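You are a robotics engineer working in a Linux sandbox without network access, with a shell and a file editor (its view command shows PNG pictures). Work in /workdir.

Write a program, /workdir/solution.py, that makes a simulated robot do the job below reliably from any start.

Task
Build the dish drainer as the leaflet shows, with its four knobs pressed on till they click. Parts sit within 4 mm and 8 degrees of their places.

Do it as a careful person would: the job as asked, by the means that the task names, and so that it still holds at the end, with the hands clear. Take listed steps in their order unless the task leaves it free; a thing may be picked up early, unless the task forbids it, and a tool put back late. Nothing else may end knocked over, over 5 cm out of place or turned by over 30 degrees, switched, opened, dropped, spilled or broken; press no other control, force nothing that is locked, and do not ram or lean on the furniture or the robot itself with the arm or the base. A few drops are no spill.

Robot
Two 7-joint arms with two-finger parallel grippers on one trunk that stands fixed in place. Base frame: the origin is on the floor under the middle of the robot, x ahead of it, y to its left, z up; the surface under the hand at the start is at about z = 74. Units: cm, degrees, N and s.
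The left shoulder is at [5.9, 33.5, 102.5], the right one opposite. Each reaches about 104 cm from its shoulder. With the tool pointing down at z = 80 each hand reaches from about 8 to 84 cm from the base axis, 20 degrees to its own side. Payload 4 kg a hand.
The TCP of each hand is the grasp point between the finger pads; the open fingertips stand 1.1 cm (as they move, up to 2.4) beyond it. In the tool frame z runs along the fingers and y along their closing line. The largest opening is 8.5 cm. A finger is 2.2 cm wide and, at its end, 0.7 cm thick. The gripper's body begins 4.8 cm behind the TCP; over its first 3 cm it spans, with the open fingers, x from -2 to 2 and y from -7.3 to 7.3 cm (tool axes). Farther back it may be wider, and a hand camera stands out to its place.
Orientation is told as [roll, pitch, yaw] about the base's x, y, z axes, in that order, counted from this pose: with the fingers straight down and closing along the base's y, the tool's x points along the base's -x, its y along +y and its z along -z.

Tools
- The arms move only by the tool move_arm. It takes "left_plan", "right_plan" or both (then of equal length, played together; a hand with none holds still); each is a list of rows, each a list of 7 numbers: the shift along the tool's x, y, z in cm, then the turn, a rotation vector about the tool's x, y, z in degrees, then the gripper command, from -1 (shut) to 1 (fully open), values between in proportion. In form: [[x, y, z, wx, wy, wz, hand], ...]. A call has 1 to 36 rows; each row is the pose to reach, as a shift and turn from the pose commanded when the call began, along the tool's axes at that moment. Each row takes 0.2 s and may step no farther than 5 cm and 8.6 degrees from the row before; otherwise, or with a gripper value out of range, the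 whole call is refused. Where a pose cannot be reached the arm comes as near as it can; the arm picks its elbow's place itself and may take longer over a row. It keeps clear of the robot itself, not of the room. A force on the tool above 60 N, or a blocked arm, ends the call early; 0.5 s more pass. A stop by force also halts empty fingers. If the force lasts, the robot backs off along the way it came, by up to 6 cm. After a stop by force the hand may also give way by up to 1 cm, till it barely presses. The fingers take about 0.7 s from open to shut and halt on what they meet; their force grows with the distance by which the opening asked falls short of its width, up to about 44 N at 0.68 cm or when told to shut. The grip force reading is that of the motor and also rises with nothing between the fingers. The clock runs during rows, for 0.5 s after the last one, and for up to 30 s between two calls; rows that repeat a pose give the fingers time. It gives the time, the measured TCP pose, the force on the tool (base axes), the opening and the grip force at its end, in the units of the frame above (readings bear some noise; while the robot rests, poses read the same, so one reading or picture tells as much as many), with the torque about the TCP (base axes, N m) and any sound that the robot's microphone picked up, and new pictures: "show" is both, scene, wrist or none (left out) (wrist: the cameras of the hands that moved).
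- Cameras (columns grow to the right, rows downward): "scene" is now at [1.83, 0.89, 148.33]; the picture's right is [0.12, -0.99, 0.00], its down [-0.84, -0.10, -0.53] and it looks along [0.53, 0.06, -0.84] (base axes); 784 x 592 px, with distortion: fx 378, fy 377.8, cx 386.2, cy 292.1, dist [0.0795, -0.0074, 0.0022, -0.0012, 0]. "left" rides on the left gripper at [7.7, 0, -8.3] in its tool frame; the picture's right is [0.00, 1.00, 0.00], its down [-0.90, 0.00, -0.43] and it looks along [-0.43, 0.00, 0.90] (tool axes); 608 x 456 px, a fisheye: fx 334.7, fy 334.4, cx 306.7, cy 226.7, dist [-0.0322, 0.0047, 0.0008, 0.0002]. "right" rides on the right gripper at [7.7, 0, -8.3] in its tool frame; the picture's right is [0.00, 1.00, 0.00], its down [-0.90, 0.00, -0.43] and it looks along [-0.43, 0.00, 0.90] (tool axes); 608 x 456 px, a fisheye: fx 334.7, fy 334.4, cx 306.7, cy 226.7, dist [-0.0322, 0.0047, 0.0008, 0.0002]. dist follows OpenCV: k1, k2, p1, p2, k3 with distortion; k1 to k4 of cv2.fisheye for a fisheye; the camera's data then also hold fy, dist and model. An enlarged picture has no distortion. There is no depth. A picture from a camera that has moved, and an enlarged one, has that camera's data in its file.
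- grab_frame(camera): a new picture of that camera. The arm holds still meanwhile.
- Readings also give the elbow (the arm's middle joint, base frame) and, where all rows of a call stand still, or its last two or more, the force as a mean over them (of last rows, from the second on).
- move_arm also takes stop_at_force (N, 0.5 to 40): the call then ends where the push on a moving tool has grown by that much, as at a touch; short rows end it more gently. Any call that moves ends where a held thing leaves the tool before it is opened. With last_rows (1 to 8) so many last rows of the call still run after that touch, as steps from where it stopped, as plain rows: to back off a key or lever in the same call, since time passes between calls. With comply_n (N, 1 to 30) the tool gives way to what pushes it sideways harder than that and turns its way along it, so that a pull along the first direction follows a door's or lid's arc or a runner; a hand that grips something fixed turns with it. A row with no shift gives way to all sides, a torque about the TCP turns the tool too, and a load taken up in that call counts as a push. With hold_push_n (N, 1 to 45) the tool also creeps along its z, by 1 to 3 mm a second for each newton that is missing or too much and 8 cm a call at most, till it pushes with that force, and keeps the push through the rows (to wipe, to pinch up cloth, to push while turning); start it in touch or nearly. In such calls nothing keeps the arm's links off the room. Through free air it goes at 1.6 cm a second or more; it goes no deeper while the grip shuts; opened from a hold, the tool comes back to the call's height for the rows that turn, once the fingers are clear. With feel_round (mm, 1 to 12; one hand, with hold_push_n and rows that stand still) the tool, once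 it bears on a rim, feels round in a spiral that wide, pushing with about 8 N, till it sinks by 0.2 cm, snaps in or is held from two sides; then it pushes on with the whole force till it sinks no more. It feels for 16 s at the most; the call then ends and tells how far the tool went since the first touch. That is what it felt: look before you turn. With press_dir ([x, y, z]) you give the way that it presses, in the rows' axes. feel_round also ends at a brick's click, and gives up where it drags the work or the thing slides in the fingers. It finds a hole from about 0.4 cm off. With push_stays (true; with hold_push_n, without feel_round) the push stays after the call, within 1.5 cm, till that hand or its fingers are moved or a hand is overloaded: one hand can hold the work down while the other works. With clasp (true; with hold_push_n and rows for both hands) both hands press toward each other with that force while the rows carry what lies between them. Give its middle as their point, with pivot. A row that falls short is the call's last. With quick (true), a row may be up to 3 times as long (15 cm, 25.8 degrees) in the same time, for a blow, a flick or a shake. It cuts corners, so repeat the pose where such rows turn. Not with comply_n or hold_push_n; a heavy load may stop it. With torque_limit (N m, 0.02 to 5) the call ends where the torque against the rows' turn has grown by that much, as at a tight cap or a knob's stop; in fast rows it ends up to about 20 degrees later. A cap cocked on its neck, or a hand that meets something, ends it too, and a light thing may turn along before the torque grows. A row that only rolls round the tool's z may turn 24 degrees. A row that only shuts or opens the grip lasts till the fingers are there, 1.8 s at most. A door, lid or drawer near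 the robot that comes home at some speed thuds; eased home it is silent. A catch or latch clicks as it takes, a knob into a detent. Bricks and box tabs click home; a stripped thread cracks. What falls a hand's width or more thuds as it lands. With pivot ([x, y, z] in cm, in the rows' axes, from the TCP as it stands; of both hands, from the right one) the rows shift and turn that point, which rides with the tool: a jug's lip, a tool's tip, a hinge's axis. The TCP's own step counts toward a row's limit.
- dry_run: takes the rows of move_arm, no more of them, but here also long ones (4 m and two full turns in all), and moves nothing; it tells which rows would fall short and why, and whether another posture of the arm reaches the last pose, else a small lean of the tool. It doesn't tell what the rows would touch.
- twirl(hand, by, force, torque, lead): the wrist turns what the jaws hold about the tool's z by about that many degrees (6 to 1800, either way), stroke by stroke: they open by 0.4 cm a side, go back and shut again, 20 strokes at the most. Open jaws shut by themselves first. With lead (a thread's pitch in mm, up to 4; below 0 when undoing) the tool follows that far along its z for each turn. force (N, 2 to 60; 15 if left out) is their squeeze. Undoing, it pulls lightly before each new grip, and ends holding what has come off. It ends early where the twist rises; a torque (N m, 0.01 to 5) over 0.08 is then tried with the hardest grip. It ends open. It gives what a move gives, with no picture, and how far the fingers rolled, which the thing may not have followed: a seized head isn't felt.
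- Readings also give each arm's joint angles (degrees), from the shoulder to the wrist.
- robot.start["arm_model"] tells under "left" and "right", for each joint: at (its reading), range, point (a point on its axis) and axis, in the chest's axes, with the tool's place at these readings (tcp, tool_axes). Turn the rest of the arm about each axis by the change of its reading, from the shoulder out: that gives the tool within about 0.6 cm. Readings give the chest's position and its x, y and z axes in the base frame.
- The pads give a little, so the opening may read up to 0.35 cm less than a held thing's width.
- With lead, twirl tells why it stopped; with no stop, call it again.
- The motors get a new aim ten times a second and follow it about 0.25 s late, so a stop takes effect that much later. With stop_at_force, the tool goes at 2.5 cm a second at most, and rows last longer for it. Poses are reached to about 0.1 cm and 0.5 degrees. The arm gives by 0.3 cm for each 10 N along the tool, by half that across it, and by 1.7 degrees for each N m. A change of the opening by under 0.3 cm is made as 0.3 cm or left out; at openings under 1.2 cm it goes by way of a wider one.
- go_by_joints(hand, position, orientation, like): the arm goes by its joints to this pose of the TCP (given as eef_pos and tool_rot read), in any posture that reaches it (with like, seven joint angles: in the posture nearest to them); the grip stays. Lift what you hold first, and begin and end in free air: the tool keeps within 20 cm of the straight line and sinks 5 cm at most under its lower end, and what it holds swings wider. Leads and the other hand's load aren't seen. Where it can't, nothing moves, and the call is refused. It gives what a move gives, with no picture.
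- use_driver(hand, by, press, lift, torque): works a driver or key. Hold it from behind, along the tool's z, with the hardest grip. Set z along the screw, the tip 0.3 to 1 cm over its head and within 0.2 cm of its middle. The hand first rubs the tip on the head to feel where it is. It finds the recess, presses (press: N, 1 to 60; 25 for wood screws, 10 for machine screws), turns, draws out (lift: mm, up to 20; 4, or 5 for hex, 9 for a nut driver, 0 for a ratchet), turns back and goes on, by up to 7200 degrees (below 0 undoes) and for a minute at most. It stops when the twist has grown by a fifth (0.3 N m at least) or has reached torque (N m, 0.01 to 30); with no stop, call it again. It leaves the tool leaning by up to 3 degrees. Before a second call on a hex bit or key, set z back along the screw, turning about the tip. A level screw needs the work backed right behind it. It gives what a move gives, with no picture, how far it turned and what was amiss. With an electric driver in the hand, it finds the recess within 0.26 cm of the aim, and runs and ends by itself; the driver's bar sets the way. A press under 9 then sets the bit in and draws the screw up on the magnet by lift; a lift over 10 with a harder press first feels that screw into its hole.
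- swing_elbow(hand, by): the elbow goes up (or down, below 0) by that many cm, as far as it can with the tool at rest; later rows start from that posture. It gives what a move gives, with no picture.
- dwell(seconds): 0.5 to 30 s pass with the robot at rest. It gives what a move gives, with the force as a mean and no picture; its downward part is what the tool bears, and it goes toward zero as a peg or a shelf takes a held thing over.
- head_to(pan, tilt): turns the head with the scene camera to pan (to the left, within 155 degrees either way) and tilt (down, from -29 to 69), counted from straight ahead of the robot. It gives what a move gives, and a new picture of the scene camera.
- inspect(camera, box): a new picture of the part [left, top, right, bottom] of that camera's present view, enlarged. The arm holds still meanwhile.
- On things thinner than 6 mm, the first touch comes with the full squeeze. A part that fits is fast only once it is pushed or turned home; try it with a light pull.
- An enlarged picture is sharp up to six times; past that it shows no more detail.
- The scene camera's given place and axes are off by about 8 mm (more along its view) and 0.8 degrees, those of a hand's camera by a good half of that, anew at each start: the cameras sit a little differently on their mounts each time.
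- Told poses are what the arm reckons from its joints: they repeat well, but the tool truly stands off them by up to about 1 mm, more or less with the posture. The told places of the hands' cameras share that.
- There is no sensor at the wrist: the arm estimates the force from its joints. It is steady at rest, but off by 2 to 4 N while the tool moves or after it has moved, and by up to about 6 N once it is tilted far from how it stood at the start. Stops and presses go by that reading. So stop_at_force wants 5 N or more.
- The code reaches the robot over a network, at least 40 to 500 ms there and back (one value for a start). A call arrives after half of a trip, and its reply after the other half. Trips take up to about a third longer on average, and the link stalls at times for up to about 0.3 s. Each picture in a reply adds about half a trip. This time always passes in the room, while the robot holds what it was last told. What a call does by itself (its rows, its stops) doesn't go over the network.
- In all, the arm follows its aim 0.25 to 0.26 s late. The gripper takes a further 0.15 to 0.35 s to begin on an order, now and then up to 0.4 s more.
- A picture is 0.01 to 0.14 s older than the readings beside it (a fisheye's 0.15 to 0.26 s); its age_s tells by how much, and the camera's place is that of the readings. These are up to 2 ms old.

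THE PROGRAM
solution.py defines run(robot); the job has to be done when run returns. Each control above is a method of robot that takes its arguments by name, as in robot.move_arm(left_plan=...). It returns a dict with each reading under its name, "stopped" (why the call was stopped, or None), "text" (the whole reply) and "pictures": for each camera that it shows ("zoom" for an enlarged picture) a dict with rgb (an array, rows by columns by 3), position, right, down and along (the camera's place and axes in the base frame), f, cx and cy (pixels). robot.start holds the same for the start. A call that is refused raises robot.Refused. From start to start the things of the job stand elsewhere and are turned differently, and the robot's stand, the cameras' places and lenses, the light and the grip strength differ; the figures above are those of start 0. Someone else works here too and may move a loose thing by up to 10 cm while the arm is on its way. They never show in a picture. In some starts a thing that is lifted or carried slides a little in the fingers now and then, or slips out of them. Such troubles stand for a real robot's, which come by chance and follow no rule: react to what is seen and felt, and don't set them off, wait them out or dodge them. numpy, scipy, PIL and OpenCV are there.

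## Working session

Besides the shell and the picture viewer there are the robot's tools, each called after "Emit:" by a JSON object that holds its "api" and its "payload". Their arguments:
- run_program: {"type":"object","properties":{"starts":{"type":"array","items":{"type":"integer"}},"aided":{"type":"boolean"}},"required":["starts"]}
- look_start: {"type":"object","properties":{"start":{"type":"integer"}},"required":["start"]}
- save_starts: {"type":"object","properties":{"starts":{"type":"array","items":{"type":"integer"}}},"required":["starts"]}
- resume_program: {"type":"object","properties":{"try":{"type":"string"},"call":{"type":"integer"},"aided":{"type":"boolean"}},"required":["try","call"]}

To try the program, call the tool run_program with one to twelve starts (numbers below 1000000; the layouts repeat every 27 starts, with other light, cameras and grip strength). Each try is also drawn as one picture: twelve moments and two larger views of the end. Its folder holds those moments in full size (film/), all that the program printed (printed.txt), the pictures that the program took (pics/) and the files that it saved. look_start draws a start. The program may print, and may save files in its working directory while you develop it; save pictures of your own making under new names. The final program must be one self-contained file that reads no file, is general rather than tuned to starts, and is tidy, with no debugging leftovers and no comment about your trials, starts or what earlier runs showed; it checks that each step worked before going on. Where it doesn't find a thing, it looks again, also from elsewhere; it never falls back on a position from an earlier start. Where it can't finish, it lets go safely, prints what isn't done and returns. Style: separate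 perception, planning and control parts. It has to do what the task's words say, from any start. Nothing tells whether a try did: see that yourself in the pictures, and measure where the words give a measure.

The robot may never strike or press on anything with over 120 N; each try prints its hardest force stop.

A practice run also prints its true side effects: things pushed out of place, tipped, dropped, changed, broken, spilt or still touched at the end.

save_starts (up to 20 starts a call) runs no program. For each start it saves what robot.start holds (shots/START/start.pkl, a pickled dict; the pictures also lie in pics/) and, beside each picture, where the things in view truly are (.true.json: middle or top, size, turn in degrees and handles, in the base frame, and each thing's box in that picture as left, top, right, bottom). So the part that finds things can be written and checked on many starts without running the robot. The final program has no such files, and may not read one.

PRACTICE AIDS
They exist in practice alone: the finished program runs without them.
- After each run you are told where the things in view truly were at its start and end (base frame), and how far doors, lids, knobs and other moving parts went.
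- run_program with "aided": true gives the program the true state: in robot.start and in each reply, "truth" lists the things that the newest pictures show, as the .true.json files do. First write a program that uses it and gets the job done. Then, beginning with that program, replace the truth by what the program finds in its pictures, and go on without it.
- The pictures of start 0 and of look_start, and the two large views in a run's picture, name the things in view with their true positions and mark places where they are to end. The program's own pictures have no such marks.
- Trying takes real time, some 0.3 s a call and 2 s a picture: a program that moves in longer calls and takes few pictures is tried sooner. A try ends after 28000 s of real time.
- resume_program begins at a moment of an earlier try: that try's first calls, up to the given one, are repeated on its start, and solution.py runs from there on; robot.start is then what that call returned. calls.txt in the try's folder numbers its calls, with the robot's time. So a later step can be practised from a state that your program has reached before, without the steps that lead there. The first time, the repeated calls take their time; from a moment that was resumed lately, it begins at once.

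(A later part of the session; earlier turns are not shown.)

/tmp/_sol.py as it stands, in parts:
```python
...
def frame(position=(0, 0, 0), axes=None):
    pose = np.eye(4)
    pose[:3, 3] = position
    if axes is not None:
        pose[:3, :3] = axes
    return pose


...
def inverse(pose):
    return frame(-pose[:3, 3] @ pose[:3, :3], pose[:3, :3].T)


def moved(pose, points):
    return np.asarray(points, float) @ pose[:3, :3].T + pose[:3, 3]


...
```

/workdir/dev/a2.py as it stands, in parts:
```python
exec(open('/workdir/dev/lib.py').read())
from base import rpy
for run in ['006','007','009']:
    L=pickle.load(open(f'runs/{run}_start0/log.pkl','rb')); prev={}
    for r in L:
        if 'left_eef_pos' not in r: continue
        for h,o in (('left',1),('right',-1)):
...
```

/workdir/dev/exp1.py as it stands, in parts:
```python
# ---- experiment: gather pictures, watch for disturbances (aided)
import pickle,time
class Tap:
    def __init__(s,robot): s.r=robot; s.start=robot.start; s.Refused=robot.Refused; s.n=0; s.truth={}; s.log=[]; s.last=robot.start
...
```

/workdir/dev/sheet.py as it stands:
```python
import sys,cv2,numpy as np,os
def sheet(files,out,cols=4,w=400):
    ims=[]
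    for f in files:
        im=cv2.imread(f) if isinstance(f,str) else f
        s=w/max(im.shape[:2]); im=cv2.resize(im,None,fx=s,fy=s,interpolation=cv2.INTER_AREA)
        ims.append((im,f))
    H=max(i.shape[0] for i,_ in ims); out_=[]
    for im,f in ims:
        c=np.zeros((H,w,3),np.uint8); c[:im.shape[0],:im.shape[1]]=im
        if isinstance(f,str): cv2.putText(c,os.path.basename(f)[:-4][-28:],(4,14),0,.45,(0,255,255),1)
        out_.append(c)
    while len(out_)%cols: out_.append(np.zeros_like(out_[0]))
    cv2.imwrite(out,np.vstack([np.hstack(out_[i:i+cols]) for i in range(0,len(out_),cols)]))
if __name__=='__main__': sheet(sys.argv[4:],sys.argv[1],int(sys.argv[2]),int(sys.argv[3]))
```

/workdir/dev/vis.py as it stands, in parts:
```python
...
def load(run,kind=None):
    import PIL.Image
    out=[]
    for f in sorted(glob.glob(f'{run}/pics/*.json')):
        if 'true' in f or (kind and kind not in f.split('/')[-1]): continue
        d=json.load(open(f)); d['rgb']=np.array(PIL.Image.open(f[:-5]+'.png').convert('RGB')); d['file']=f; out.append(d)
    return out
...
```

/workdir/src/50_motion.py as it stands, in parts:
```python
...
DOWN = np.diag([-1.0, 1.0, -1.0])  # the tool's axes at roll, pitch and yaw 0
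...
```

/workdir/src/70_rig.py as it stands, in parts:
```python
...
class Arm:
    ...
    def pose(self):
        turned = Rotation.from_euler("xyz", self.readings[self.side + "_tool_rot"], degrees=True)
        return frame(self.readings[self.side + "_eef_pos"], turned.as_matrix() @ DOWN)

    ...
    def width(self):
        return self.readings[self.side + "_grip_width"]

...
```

Emit:
{"api": "run_program", "payload": {"starts": [31,32,35,36,38,42], "aided": true}}

```text
start 31: the program ran to its end; ended at 413 s after 217 calls; force stops 0; side effects: none; picture: runs/011_start31/film.png
truly, at the start (base frame, cm): drip board middle [49.8, -1.9, 75.9], turned -95.0 degrees; plate hoop middle [41.0, 39.9, 79.3], turned -96.0 degrees; plate hoop middle [40.6, 35.4, 79.3], turned -96.0 degrees; plate hoop middle [40.1, 31.0, 79.3], turned -96.0 degrees; plate hoop middle [39.6, 26.5, 79.3], turned -96.0 degrees; plate hoop middle [39.1, 22.0, 79.3], turned -96.0 degrees; cutlery cup middle [40.1, 46.7, 78.2], turned -19.0 degrees; cutlery cup middle [57.9, 37.9, 79.4], turned -49.0 degrees; corner post middle [39.4, -23.5, 80.2], turned -90.0 degrees; corner post middle [46.4, -23.5, 80.2], turned -90.0 degrees; corner post middle [53.4, -23.5, 80.2], turned -90.0 degrees; corner post middle [60.4, -23.5, 80.2], turned -90.0 degrees; side rail middle [49.9, -36.0, 76.5], turned 0.0 degrees; side rail middle [49.9, -41.8, 76.5], turned 0.0 degrees; post knob middle [32.6, -2.6, 74.9], turned -168.0 degrees; post knob middle [34.0, -25.2, 76.1], turned 36.0 degrees
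truly, at the end (base frame, cm): drip board middle [49.8, -1.9, 75.9], turned -95.0 degrees; plate hoop middle [50.8, 9.8, 79.7], turned -95.0 degrees; plate hoop middle [50.5, 6.7, 79.7], turned -95.0 degrees; plate hoop middle [50.3, 3.5, 79.7], turned -95.0 degrees; plate hoop middle [50.0, 0.3, 79.7], turned -95.0 degrees; plate hoop middle [49.8, -2.9, 79.7], turned -95.0 degrees; cutlery cup middle [52.8, -10.5, 79.8], turned 111.0 degrees; cutlery cup middle [45.5, -9.9, 79.8], turned -99.0 degrees; corner post middle [57.9, -16.4, 80.6], turned -95.0 degrees; corner post middle [41.7, 12.6, 80.6], turned 85.0 degrees; corner post middle [39.5, -14.9, 80.6], turned 85.0 degrees; corner post middle [60.4, -23.5, 80.2], turned -90.0 degrees; side rail middle [49.9, -36.0, 76.5], turned 0.0 degrees; side rail middle [49.9, -41.8, 76.5], turned 0.0 degrees; post knob middle [32.6, -2.6, 74.9], turned -168.0 degrees; post knob middle [34.0, -25.2, 76.1], turned 35.0 degrees
he row's line, as far along as the tool got | ["right joints allow a turn about the tool's z of: [360.0, -100.0]", "stopped in row 8 (right hand): the force on the tool changed by as much as was asked; the commanded pose now lies on the row's line, as far along as the tool got"]
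    159 corner post down [-0.1  0.   0. ] 0 1.6
    167 rail hover [-0.1  0.   0. ] 0 2.39
    171 rail back [-0.  0. -0.] 0 2.39
172 move_arm stopped: stopped in row 7 (right hand): the force on the tool changed by as much as was asked; the commanded pose now lies on the row's line, as far along as the tool got | ["right joints allow a turn about the tool's z of: [240.0, -230.0]", "stopped in row 7 (right hand): the force on the tool changed by as much as was asked; the commanded pose now lies on the row's line, as far along as the tool got"]
    172 rail down [-0.   0.   0.1] 0 2.39
    179 rail hover [ 0.  -0.1  0.1] 0 2.39
    183 rail back [0.  0.  0.1] 0 2.39
184 move_arm stopped: stopped in row 8 (right hand): the force on the tool changed by as much as was asked; the commanded pose now lies on the row's line, as far along as the tool got | ["right joints allow a turn about the tool's z of: [240.0, -220.0]", "stopped in row 8 (right hand): the force on the tool changed by as much as was asked; the commanded pose now lies on the row's line, as far along as the tool got"]
    184 rail down [0.  0.  0.1] 0 2.39
    192 knob hover [ 0. -0.  0.] 0 2.17
    196 knob back [ 0. -0. -0.] 0 2.17
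197 move_arm stopped: stopped in row 7 (right hand): the force on the tool changed by as much as was asked; the commanded pose now lies on the row's line, as far along as the tool got | ["right joints allow a turn about the tool's z of: [360.0, -110.0]", "stopped in row 7 (right hand): the force on the tool changed by as much as was asked; the commanded pose now lies on the row's line, as far along as the tool got"]
    197 knob down [-0.  0. -0.] 0 2.17
    204 knob hover [ 0. -0. -0.] 0 2.17
    208 knob back [ 0. -0.  0.] 0 2.17
209 move_arm stopped: stopped in row 7 (right hand): the force on the tool changed by as much as was asked; the commanded pose now lies on the row's line, as far along as the tool got | ["right joints allow a turn about the tool's z of: [360.0, -90.0]", "stopped in row 7 (right hand): the force on the tool changed by as much as was asked; the commanded pose now lies on the row's line, as far along as the tool got"]
    209 knob down [ 0.1 -0.  -0. ] 0 2.17
done 322

start 32: the program ran to its end; ended at 392 s after 209 calls; force stops 0; side effects: none; picture: runs/011_start32/film.png
truly, at the start (base frame, cm): drip board middle [58.4, 4.3, 75.9], turned -83.0 degrees; plate hoop middle [46.9, 44.5, 79.3], turned -90.0 degrees; plate hoop middle [46.9, 40.0, 79.3], turned -90.0 degrees; plate hoop middle [46.9, 35.5, 79.3], turned -90.0 degrees; plate hoop middle [46.9, 31.0, 79.3], turned -90.0 degrees; plate hoop middle [46.9, 26.5, 79.3], turned -90.0 degrees; cutlery cup middle [62.2, 38.3, 79.4], turned -46.0 degrees; cutlery cup middle [45.5, 53.9, 78.2], turned 46.0 degrees; corner post middle [44.5, -18.2, 80.2], turned -90.0 degrees; corner post middle [51.5, -18.1, 80.2], turned -90.0 degrees; corner post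 middle [58.5, -18.1, 80.2], turned -90.0 degrees; corner post middle [65.5, -18.0, 80.2], turned -90.0 degrees; side rail middle [55.1, -30.6, 76.5], turned 0.0 degrees; side rail middle [55.1, -36.4, 76.5], turned 0.0 degrees; post knob middle [35.1, -26.4, 74.9], turned 136.0 degrees; post knob middle [37.1, 2.2, 74.9], turned 83.0 degrees
truly, at the end (base frame, cm): drip board middle [58.4, 4.2, 75.9], turned -84.0 degrees; plate hoop middle [57.0, 16.0, 79.7], turned -83.0 degrees; plate hoop middle [57.4, 12.8, 79.7], turned -83.0 degrees; plate hoop middle [57.8, 9.6, 79.7], turned -83.0 degrees; plate hoop middle [58.1, 6.4, 79.7], turned -83.0 degrees; plate hoop middle [58.5, 3.2, 79.7], turned -83.0 degrees; cutlery cup middle [63.0, -3.5, 79.8], turned 96.0 degrees; cutlery cup middle [53.1, 52.4, 78.2], turned 45.0 degrees; corner post middle [69.0, -8.4, 80.6], turned -70.0 degrees; corner post middle [47.7, 16.9, 80.6], turned -82.0 degrees; corner post middle [50.8, -10.5, 80.6], turned -82.0 degrees; corner post middle [65.5, -18.0, 80.2], turned -90.0 degrees; side rail middle [55.1, -30.6, 76.5], turned 0.0 degrees; side rail middle [55.1, -36.4, 76.5], turned 0.0 degrees; post knob middle [35.1, -26.4, 74.9], turned 137.0 degrees; post knob middle [37.1, 2.1, 74.9], turned 82.0 degrees
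the measured one | ["right joints allow a turn about the tool's z of: [200.0, -250.0]", 'the right tool went since the first touch: [-0.01, 0.0, -1.92]', 'stopped in row 3 (right hand): it sank and bears again, or is held from two sides; the commanded pose is now the measured one']
    148 corner post down [0. 0. 0.] 2 1.6
    155 rail hover [-0.  0. -0.] 0 2.41
    159 rail back [-0.  0. -0.] 0 2.41
160 move_arm stopped: stopped in row 7 (right hand): the force on the tool changed by as much as was asked; the commanded pose now lies on the row's line, as far along as the tool got | ["right joints allow a turn about the tool's z of: [220.0, -230.0]", "stopped in row 7 (right hand): the force on the tool changed by as much as was asked; the commanded pose now lies on the row's line, as far along as the tool got"]
    160 rail down [ 0.  0. -0.] 0 2.41
    167 rail hover [ 0. -0.  0.] 0 2.41
    171 rail back [0.  0.  0.1] 0 2.41
172 move_arm stopped: stopped in row 8 (right hand): the force on the tool changed by as much as was asked; the commanded pose now lies on the row's line, as far along as the tool got | ["right joints allow a turn about the tool's z of: [230.0, -220.0]", "stopped in row 8 (right hand): the force on the tool changed by as much as was asked; the commanded pose now lies on the row's line, as far along as the tool got"]
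    172 rail down [ 0.1 -0.   0.1] 0 2.41
    181 knob hover [0.1 0.  0. ] 0 2.21
    186 knob back [ 0.1 -0.1 -0. ] 0 2.21
187 move_arm stopped: stopped in row 7 (right hand): the force on the tool changed by as much as was asked; the commanded pose now lies on the row's line, as far along as the tool got | ["right joints allow a turn about the tool's z of: [360.0, -90.0]", "stopped in row 7 (right hand): the force on the tool changed by as much as was asked; the commanded pose now lies on the row's line, as far along as the tool got"]
    187 knob down [-0.  -0.1  0. ] 0 2.21
    195 knob hover [ 0.   0.1 -0. ] 0 2.16
    200 knob back [ 0.  -0.1 -0.1] 0 2.16
201 move_arm stopped: stopped in row 7 (right hand): the force on the tool changed by as much as was asked; the commanded pose now lies on the row's line, as far along as the tool got | ["right joints allow a turn about the tool's z of: [360.0, -100.0]", "stopped in row 7 (right hand): the force on the tool changed by as much as was asked; the commanded pose now lies on the row's line, as far along as the tool got"]
    201 knob down [-0. -0. -0.] 0 2.16
done 312

start 35: the program ran to its end; ended at 403 s after 197 calls; force stops 0; side effects: none; picture: runs/011_start35/film.png
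truly, at the start (base frame, cm): drip board middle [44.6, 4.0, 75.9], turned -91.0 degrees; plate hoop middle [35.5, 44.2, 79.3], turned -92.0 degrees; plate hoop middle [35.4, 39.7, 79.3], turned -92.0 degrees; plate hoop middle [35.2, 35.3, 79.3], turned -92.0 degrees; plate hoop middle [35.1, 30.8, 79.3], turned -92.0 degrees; plate hoop middle [35.0, 26.3, 79.3], turned -92.0 degrees; cutlery cup middle [36.1, 52.7, 78.2], turned 100.0 degrees; cutlery cup middle [50.6, 34.6, 79.4], turned -7.0 degrees; corner post middle [34.4, -18.5, 80.2], turned -90.0 degrees; corner post middle [41.4, -18.5, 80.2], turned -90.0 degrees; corner post middle [48.4, -18.5, 80.2], turned -90.0 degrees; corner post middle [55.4, -18.5, 80.2], turned -90.0 degrees; side rail middle [44.9, -31.0, 76.5], turned 0.0 degrees; side rail middle [44.9, -36.8, 76.5], turned 0.0 degrees; post knob middle [24.0, -23.2, 74.9], turned -77.0 degrees; post knob middle [25.0, -18.9, 74.9], turned -28.0 degrees
truly, at the end (base frame, cm): drip board middle [44.6, 3.9, 75.9], turned -91.0 degrees; plate hoop middle [44.7, 15.7, 79.7], turned -91.0 degrees; plate hoop middle [44.7, 12.6, 79.7], turned -91.0 degrees; plate hoop middle [44.6, 9.3, 79.7], turned -91.0 degrees; plate hoop middle [44.6, 6.1, 79.7], turned 89.0 degrees; plate hoop middle [44.6, 2.9, 79.7], turned 89.0 degrees; cutlery cup middle [48.1, -4.5, 79.8], turned 9.0 degrees; cutlery cup middle [40.9, -4.4, 79.8], turned -53.0 degrees; corner post middle [53.7, -10.0, 80.6], turned 89.0 degrees; corner post middle [35.6, 17.9, 80.6], turned 101.0 degrees; corner post middle [35.2, -9.7, 80.6], turned 101.0 degrees; corner post middle [55.4, -18.5, 80.2], turned -90.0 degrees; side rail middle [45.0, -31.0, 76.5], turned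 0.0 degrees; side rail middle [44.9, -36.8, 76.5], turned 0.0 degrees; post knob middle [24.0, -23.2, 74.9], turned -77.0 degrees; post knob middle [25.0, -18.9, 74.9], turned -28.0 degrees
o sides; the commanded pose is now the measured one | ["right joints allow a turn about the tool's z of: [190.0, -250.0]", 'the right tool went since the first touch: [-0.06, 0.0, -1.97]', 'stopped in row 3 (right hand): it sank and bears again, or is held from two sides; the commanded pose is now the measured one']
    140 corner post down [ 0.1 -0.  -0.1] 1 1.6
    148 corner post hover [-0.2  0.1  0.1] 0 1.57
152 move_arm stopped: stopped in row 8 (right hand): the force on the tool changed by as much as was asked; the commanded pose now lies on the row's line, as far along as the tool got | ["right joints allow a turn about the tool's z of: [330.0, -90.0]", "stopped in row 8 (right hand): the force on the tool changed by as much as was asked; the commanded pose now lies on the row's line, as far along as the tool got"]
    152 corner post down [-0.1  0.   0. ] 0 1.57
    161 corner post hover [-0.2  0.1  0. ] 0 1.6
165 move_arm stopped: stopped in row 6 (right hand): the force on the tool changed by as much as was asked; the commanded pose now lies on the row's line, as far along as the tool got | ["right joints allow a turn about the tool's z of: [360.0, -110.0]", "stopped in row 6 (right hand): the force on the tool changed by as much as was asked; the commanded pose now lies on the row's line, as far along as the tool got"]
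    166 corner post down [-0.1  0.  -0.1] 3 1.57
    174 rail hover [ 0.  0. -0.] 0 2.4
    178 rail back [-0.  0. -0.] 0 2.4
179 move_arm stopped: stopped in row 7 (right hand): the force on the tool changed by as much as was asked; the commanded pose now lies on the row's line, as far along as the tool got | ["right joints allow a turn about the tool's z of: [240.0, -240.0]", "stopped in row 7 (right hand): the force on the tool changed by as much as was asked; the commanded pose now lies on the row's line, as far along as the tool got"]
    179 rail down [ 0.1 -0.  -0. ] 0 2.4
    186 rail hover [-0.1  0.1 -0. ] 0 2.4
    190 rail back [-0.1 -0.  -0. ] 0 2.4
191 move_arm stopped: stopped in row 8 (right hand): the force on the tool changed by as much as was asked; the commanded pose now lies on the row's line, as far along as the tool got | ["right joints allow a turn about the tool's z of: [240.0, -240.0]", "stopped in row 8 (right hand): the force on the tool changed by as much as was asked; the commanded pose now lies on the row's line, as far along as the tool got"]
    191 rail down [-0. -0.  0.] 0 2.4
skip knob
done 313

start 36: the program ran to its end; ended at 439 s after 217 calls; force stops 0; side effects: none; picture: runs/011_start36/film.png
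truly, at the start (base frame, cm): drip board middle [54.5, -1.5, 75.9], turned -90.0 degrees; plate hoop middle [46.1, 38.2, 79.3], turned -87.0 degrees; plate hoop middle [46.3, 33.7, 79.3], turned -87.0 degrees; plate hoop middle [46.5, 29.2, 79.3], turned -87.0 degrees; plate hoop middle [46.7, 24.7, 79.3], turned -87.0 degrees; plate hoop middle [47.0, 20.2, 79.3], turned -87.0 degrees; cutlery cup middle [65.4, 38.9, 79.4], turned 79.0 degrees; cutlery cup middle [62.7, 19.7, 79.4], turned -19.0 degrees; corner post middle [44.4, -23.5, 80.2], turned -90.0 degrees; corner post middle [51.4, -23.5, 80.2], turned -90.0 degrees; corner post middle [58.4, -23.5, 80.2], turned -90.0 degrees; corner post middle [65.4, -23.5, 80.2], turned -90.0 degrees; side rail middle [54.9, -36.0, 76.5], turned 0.0 degrees; side rail middle [54.9, -41.8, 76.5], turned 0.0 degrees; post knob middle [40.3, -6.8, 74.9], turned 60.0 degrees; post knob middle [47.7, -22.2, 76.1], turned -9.0 degrees
truly, at the end (base frame, cm): drip board middle [54.4, -1.4, 75.9], turned -90.0 degrees; plate hoop middle [54.4, 10.4, 79.7], turned -90.0 degrees; plate hoop middle [54.3, 7.2, 79.7], turned -90.0 degrees; plate hoop middle [54.4, 4.0, 79.7], turned -90.0 degrees; plate hoop middle [54.5, 0.8, 79.7], turned -90.0 degrees; plate hoop middle [54.4, -2.5, 79.7], turned -90.0 degrees; cutlery cup middle [58.0, -9.8, 79.8], turned 169.0 degrees; cutlery cup middle [50.9, -9.8, 79.8], turned 116.0 degrees; corner post middle [63.7, -15.2, 80.6], turned -90.0 degrees; corner post middle [45.1, 12.3, 80.6], turned 90.0 degrees; corner post middle [45.3, -15.3, 80.6], turned -91.0 degrees; corner post middle [65.4, -23.5, 80.2], turned -90.0 degrees; side rail middle [54.9, -36.0, 76.5], turned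 0.0 degrees; side rail middle [55.0, -41.8, 76.5], turned 0.0 degrees; post knob middle [40.3, -6.8, 74.9], turned 59.0 degrees; post knob middle [47.7, -22.1, 76.1], turned -10.0 degrees
d: stopped in row 7 (right hand): the force on the tool changed by as much as was asked; the commanded pose now lies on the row's line, as far along as the tool got | ["right joints allow a turn about the tool's z of: [230.0, -230.0]", "stopped in row 7 (right hand): the force on the tool changed by as much as was asked; the commanded pose now lies on the row's line, as far along as the tool got"]
    171 rail down [ 0.  -0.1 -0. ] 0 2.42
    178 rail hover [-0.1 -0.  -0.1] 0 2.42
    182 rail back [ 0.1 -0.  -0. ] 0 2.42
183 move_arm stopped: stopped in row 7 (right hand): the force on the tool changed by as much as was asked; the commanded pose now lies on the row's line, as far along as the tool got | ["right joints allow a turn about the tool's z of: [230.0, -220.0]", "stopped in row 7 (right hand): the force on the tool changed by as much as was asked; the commanded pose now lies on the row's line, as far along as the tool got"]
    183 rail down [ 0. -0. -0.] 0 2.42
    192 knob hover [ 0.1 -0.   0. ] 0 2.17
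    197 knob back [0.1 0.  0.1] 0 2.17
198 move_arm stopped: stopped in row 7 (right hand): the force on the tool changed by as much as was asked; the commanded pose now lies on the row's line, as far along as the tool got | ["right joints allow a turn about the tool's z of: [360.0, -90.0]", "stopped in row 7 (right hand): the force on the tool changed by as much as was asked; the commanded pose now lies on the row's line, as far along as the tool got"]
    198 knob down [0.  0.  0.1] 0 2.17
204 move_arm stopped: stopped in row 3 (right hand): the force on the tool changed by as much as was asked; the commanded pose now lies on the row's line, as far along as the tool got | ["right joints allow a turn about the tool's z of: [170.0, -300.0]", "stopped in row 3 (right hand): the force on the tool changed by as much as was asked; the commanded pose now lies on the row's line, as far along as the tool got"]
    206 knob hover [-0.1 -0.1  0.9] 1 2.17
    210 knob back [ 0. -0.  1.] 1 2.17
211 move_arm stopped: stopped in row 6 (right hand): the force on the tool changed by as much as was asked; the commanded pose now lies on the row's line, as far along as the tool got | ["right joints allow a turn about the tool's z of: [170.0, -300.0]", "stopped in row 6 (right hand): the force on the tool changed by as much as was asked; the commanded pose now lies on the row's line, as far along as the tool got"]
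    211 knob down [-0.1 -0.   0.9] 1 2.17
done 339

start 38: the program ran to its end; ended at 363 s after 204 calls; force stops 0; side effects: none; picture: runs/011_start38/film.png
truly, at the start (base frame, cm): drip board middle [52.2, 10.4, 75.9], turned -91.0 degrees; plate hoop middle [43.6, 50.0, 79.3], turned -91.0 degrees; plate hoop middle [43.6, 45.5, 79.3], turned -91.0 degrees; plate hoop middle [43.5, 41.0, 79.3], turned -91.0 degrees; plate hoop middle [43.5, 36.5, 79.3], turned -91.0 degrees; plate hoop middle [43.5, 32.0, 79.3], turned -91.0 degrees; cutlery cup middle [45.0, 58.0, 78.2], turned 1.0 degrees; cutlery cup middle [32.3, 34.7, 78.8], turned -159.0 degrees; corner post middle [39.4, -13.5, 80.2], turned -90.0 degrees; corner post middle [46.4, -13.5, 80.2], turned -90.0 degrees; corner post middle [53.4, -13.5, 80.2], turned -90.0 degrees; corner post middle [60.4, -13.5, 80.2], turned -90.0 degrees; side rail middle [49.9, -26.0, 76.5], turned 0.0 degrees; side rail middle [49.9, -31.8, 76.5], turned 0.0 degrees; post knob middle [36.1, -20.5, 76.1], turned 142.0 degrees; post knob middle [34.6, -5.4, 74.9], turned -11.0 degrees
truly, at the end (base frame, cm): drip board middle [52.2, 10.4, 75.9], turned -91.0 degrees; plate hoop middle [52.3, 22.3, 79.7], turned -91.0 degrees; plate hoop middle [52.4, 19.1, 79.7], turned -91.0 degrees; plate hoop middle [52.3, 15.9, 79.7], turned -91.0 degrees; plate hoop middle [52.2, 12.7, 79.7], turned -91.0 degrees; plate hoop middle [52.1, 9.5, 79.7], turned -91.0 degrees; cutlery cup middle [55.6, 2.1, 79.8], turned 90.0 degrees; cutlery cup middle [32.3, 34.7, 78.8], turned -159.0 degrees; corner post middle [61.2, -3.5, 80.6], turned 80.0 degrees; corner post middle [43.2, 24.4,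 80.6], turned 89.0 degrees; corner post middle [42.8, -3.2, 80.6], turned 99.0 degrees; corner post middle [60.4, -13.5, 80.2], turned -90.0 degrees; side rail middle [49.9, -26.0, 76.5], turned 0.0 degrees; side rail middle [49.9, -31.8, 76.5], turned 0.0 degrees; post knob middle [36.1, -20.5, 76.1], turned 143.0 degrees; post knob middle [34.6, -5.4, 74.9], turned -11.0 degrees
 106 cup down [-0.1 -0.1  0. ] 0 5.6
    117 corner post hover [ 0. -0.  0.] 0 1.55
    121 corner post down [ 0.1 -0.  -0.1] 0 1.55
    129 corner post hover [ 0. -0. -0.] 0 1.6
    133 corner post down [-0.  0. -0.] 0 1.6
    142 corner post hover [-0. -0. -0.] 0 1.55
146 move_arm stopped: stopped in row 8 (right hand): the force on the tool changed by as much as was asked; the commanded pose now lies on the row's line, as far along as the tool got | ["right joints allow a turn about the tool's z of: [360.0, -90.0]", "stopped in row 8 (right hand): the force on the tool changed by as much as was asked; the commanded pose now lies on the row's line, as far along as the tool got"]
    146 corner post down [-0.1 -0.   0. ] 0 1.55
    154 rail hover [-0.1  0.   0. ] 0 2.4
    158 rail back [-0.1  0.  -0. ] 0 2.4
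    159 rail down [-0.   0.  -0.1] 0 2.4
    166 rail hover [-0.1  0.   0. ] 0 2.4
    170 rail back [0.  0.  0.3] 0 2.4
171 move_arm stopped: stopped in row 7 (right hand): the force on the tool changed by as much as was asked; the commanded pose now lies on the row's line, as far along as the tool got | ["right joints allow a turn about the tool's z of: [230.0, -240.0]", "stopped in row 7 (right hand): the force on the tool changed by as much as was asked; the commanded pose now lies on the row's line, as far along as the tool got"]
    171 rail down [ 0.  -0.   0.3] 0 2.4
    179 knob hover [-0.  -0.  -0.1] 0 2.15
    183 knob back [ 0.1 -0.  -0. ] 1 2.15
184 move_arm stopped: stopped in row 7 (right hand): the force on the tool changed by as much as was asked; the commanded pose now lies on the row's line, as far along as the tool got | ["right joints allow a turn about the tool's z of: [360.0, -90.0]", "stopped in row 7 (right hand): the force on the tool changed by as much as was asked; the commanded pose now lies on the row's line, as far along as the tool got"]
    184 knob down [-0.  0. -0.] 0 2.15
    191 knob hover [ 0.1 -0.   0. ] 0 2.15
    195 knob back [ 0.1  0.  -0. ] 0 2.15
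196 move_arm stopped: stopped in row 7 (right hand): the force on the tool changed by as much as was asked; the commanded pose now lies on the row's line, as far along as the tool got | ["right joints allow a turn about the tool's z of: [360.0, -100.0]", "stopped in row 7 (right hand): the force on the tool changed by as much as was asked; the commanded pose now lies on the row's line, as far along as the tool got"]
    196 knob down [ 0.  0. -0.] 0 2.15
done 272

start 42: the program ran to its end; ended at 378 s after 197 calls; force stops 0; side effects: none; picture: runs/011_start42/film.png
truly, at the start (base frame, cm): drip board middle [42.4, 5.0, 75.9], turned -90.0 degrees; plate hoop middle [31.9, 44.5, 79.3], turned -90.0 degrees; plate hoop middle [31.9, 40.0, 79.3], turned -90.0 degrees; plate hoop middle [31.9, 35.5, 79.3], turned -90.0 degrees; plate hoop middle [31.9, 31.0, 79.3], turned -90.0 degrees; plate hoop middle [31.9, 26.5, 79.3], turned -90.0 degrees; cutlery cup middle [37.7, 52.8, 78.2], turned 166.0 degrees; cutlery cup middle [43.0, 32.7, 79.4], turned 50.0 degrees; corner post middle [29.0, -18.4, 80.2], turned -89.0 degrees; corner post middle [36.0, -18.3, 80.2], turned -89.0 degrees; corner post middle [43.0, -18.2, 80.2], turned -89.0 degrees; corner post middle [50.0, -18.1, 80.2], turned -89.0 degrees; side rail middle [39.7, -30.8, 76.5], turned 1.0 degrees; side rail middle [39.8, -36.6, 76.5], turned 1.0 degrees; post knob middle [38.9, -11.9, 74.9], turned -123.0 degrees; post knob middle [57.5, -26.3, 75.1], turned -75.0 degrees
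truly, at the end (base frame, cm): drip board middle [42.4, 5.0, 75.9], turned -90.0 degrees; plate hoop middle [42.4, 16.8, 79.7], turned -90.0 degrees; plate hoop middle [42.4, 13.6, 79.7], turned -90.0 degrees; plate hoop middle [42.4, 10.4, 79.7], turned 90.0 degrees; plate hoop middle [42.4, 7.2, 79.7], turned 90.0 degrees; plate hoop middle [42.5, 4.0, 79.7], turned 90.0 degrees; cutlery cup middle [46.1, -3.3, 79.8], turned 76.0 degrees; cutlery cup middle [38.8, -3.3, 79.8], turned 6.0 degrees; corner post middle [51.7, -8.7, 80.6], turned 91.0 degrees; corner post middle [33.1, 18.7, 80.6], turned -89.0 degrees; corner post middle [33.3, -8.9, 80.6], turned 91.0 degrees; corner post middle [50.0, -18.1, 80.2], turned -89.0 degrees; side rail middle [39.7, -30.8, 76.5], turned 1.0 degrees; side rail middle [39.8, -36.7, 76.5], turned 1.0 degrees; post knob middle [38.9, -11.9, 74.9], turned -123.0 degrees; post knob middle [57.5, -26.3, 75.1], turned -75.0 degrees
1
152 move_arm stopped: stopped in row 6 (right hand): the force on the tool changed by as much as was asked; the commanded pose now lies on the row's line, as far along as the tool got | ["right joints allow a turn about the tool's z of: [320.0, -100.0]", "stopped in row 6 (right hand): the force on the tool changed by as much as was asked; the commanded pose now lies on the row's line, as far along as the tool got"]
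153 move_arm stopped: stopped in row 3 (right hand): it sank and bears again, or is held from two sides; the commanded pose is now the measured one | ["right joints allow a turn about the tool's z of: [320.0, -100.0]", 'the right tool went since the first touch: [-0.02, -0.04, -1.96]', 'stopped in row 3 (right hand): it sank and bears again, or is held from two sides; the commanded pose is now the measured one']
    153 corner post down [-0.1  0.   0. ] 1 1.61
    162 corner post hover [0.1 0.  0.1] 0 1.61
166 move_arm stopped: stopped in row 8 (right hand): the force on the tool changed by as much as was asked; the commanded pose now lies on the row's line, as far along as the tool got | ["right joints allow a turn about the tool's z of: [360.0, -110.0]", "stopped in row 8 (right hand): the force on the tool changed by as much as was asked; the commanded pose now lies on the row's line, as far along as the tool got"]
    166 corner post down [0.1 0.  0.1] 0 1.61
    174 rail hover [ 0.  -0.   0.2] 0 2.39
    178 rail back [-0.   0.   0.1] 0 2.39
179 move_arm stopped: stopped in row 7 (right hand): the force on the tool changed by as much as was asked; the commanded pose now lies on the row's line, as far along as the tool got | ["right joints allow a turn about the tool's z of: [240.0, -250.0]", "stopped in row 7 (right hand): the force on the tool changed by as much as was asked; the commanded pose now lies on the row's line, as far along as the tool got"]
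    179 rail down [-0.   0.   0.1] 0 2.39
    186 rail hover [-0.  -0.1 -0. ] 0 2.39
    190 rail back [-0.1  0.  -0. ] 0 2.39
191 move_arm stopped: stopped in row 8 (right hand): the force on the tool changed by as much as was asked; the commanded pose now lies on the row's line, as far along as the tool got | ["right joints allow a turn about the tool's z of: [250.0, -240.0]", "stopped in row 8 (right hand): the force on the tool changed by as much as was asked; the commanded pose now lies on the row's line, as far along as the tool got"]
    191 rail down [-0.  0. -0.] 0 2.39
done 287
```

```bash
cd /workdir; cat > dev/events.py <<'E'
exec(open('/workdir/dev/lib.py').read())
for run in sorted(glob.glob('runs/01[01]*')):
    L=pickle.load(open(run+'/log.pkl','rb')); print(run)
    print(''.join(l[:200] for l in open(run+'/printed.txt') if 'MOVED' in l or 'LOST' in l),end='')
    prev=None; held=None
    for n,name,kw,r in L:
        if 'left_eef_pos' not in r: continue
        cur=None
        for h in ('left','right'):
            T=frame(r[h+'_eef_pos'],Rotation.from_euler('xyz',r[h+'_tool_rot'],degrees=True).as_matrix()@DOWN)
            pl=kw.get(h+'_plan')
            if pl and pl[-1][6]==-1 and r['truth']:
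                t=min(r['truth'],key=lambda q:np.linalg.norm(np.subtract(q['centre'],moved(T,[0,0,3]))))
                cur=(t['name'],moved(inverse(T),t['centre']),t['tilt'],T[:3,3],r[h+'_grip_width'])
        if cur and prev and cur[0]==prev[0] and (np.linalg.norm(cur[1]-prev[1])>.22 or abs(cur[2]-prev[2])>2): print('  ',n,cur[0],'delta',(cur[1]-prev[1]).round(2),'tilt',prev[2],cur[2],'tool',prev[3].round(0),cur[3].round(0),cur[4],[k for k in kw if 'plan' not in k])
        prev=cur
E
python3 dev/events.py
```

```text
runs/010_start30
runs/011_start31
   78 plate hoop delta [0.03 0.07 0.25] tilt 0 0 tool [41. 35. 84.] [50.  7. 88.] 1.01 []
   83 plate hoop delta [ 0.1  -0.2  -0.28] tilt 0 3 tool [51.  7. 85.] [51.  6. 85.] 1.01 ['hold_push_n', 'feel_round']
runs/011_start32
112 MOVED cup [45.5, 53.9, 78.2] {'name': 'cutlery cup', 'centre': [50.0, 53.0, 78.2], 'size': [5.6, 5.6, 8.5], 'yaw': 45.0, 'tilt': 0, 'foot_top_z': [74.0, 82.5]}
runs/011_start35
   85 plate hoop delta [-0.02  0.06 -0.44] tilt 1 1 tool [35. 40. 84.] [45. 13. 88.] 0.96 []
runs/011_start36
   97 plate hoop delta [ 0.06 -0.   -0.22] tilt 1 1 tool [54. 10. 86.] [54. 10. 84.] 0.94 ['hold_push_n', 'feel_round']
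runs/011_start38
   170 side rail delta [ 0.07 -0.02  0.3 ] tilt 0 0 tool [43. 11. 90.] [ 50. -32.  81.] 2.4 []
runs/011_start42
```

```bash
cd /workdir
python3 - <<'E'
s=open('dev/exp1.py').read()
s=s.replace("import pickle,time\n","import pickle,time,builtins\ndef print(*a): builtins.print(*a,file=open('out.txt','a'))\n")
open('dev/exp1.py','w').write(s)
E
cat src/*.py dev/exp1.py > solution.py; sed -i "s/runs\/01\[01\]\*/runs\/012*/; s/printed.txt/out.txt/" dev/events.py
```

```text
(no output)
```

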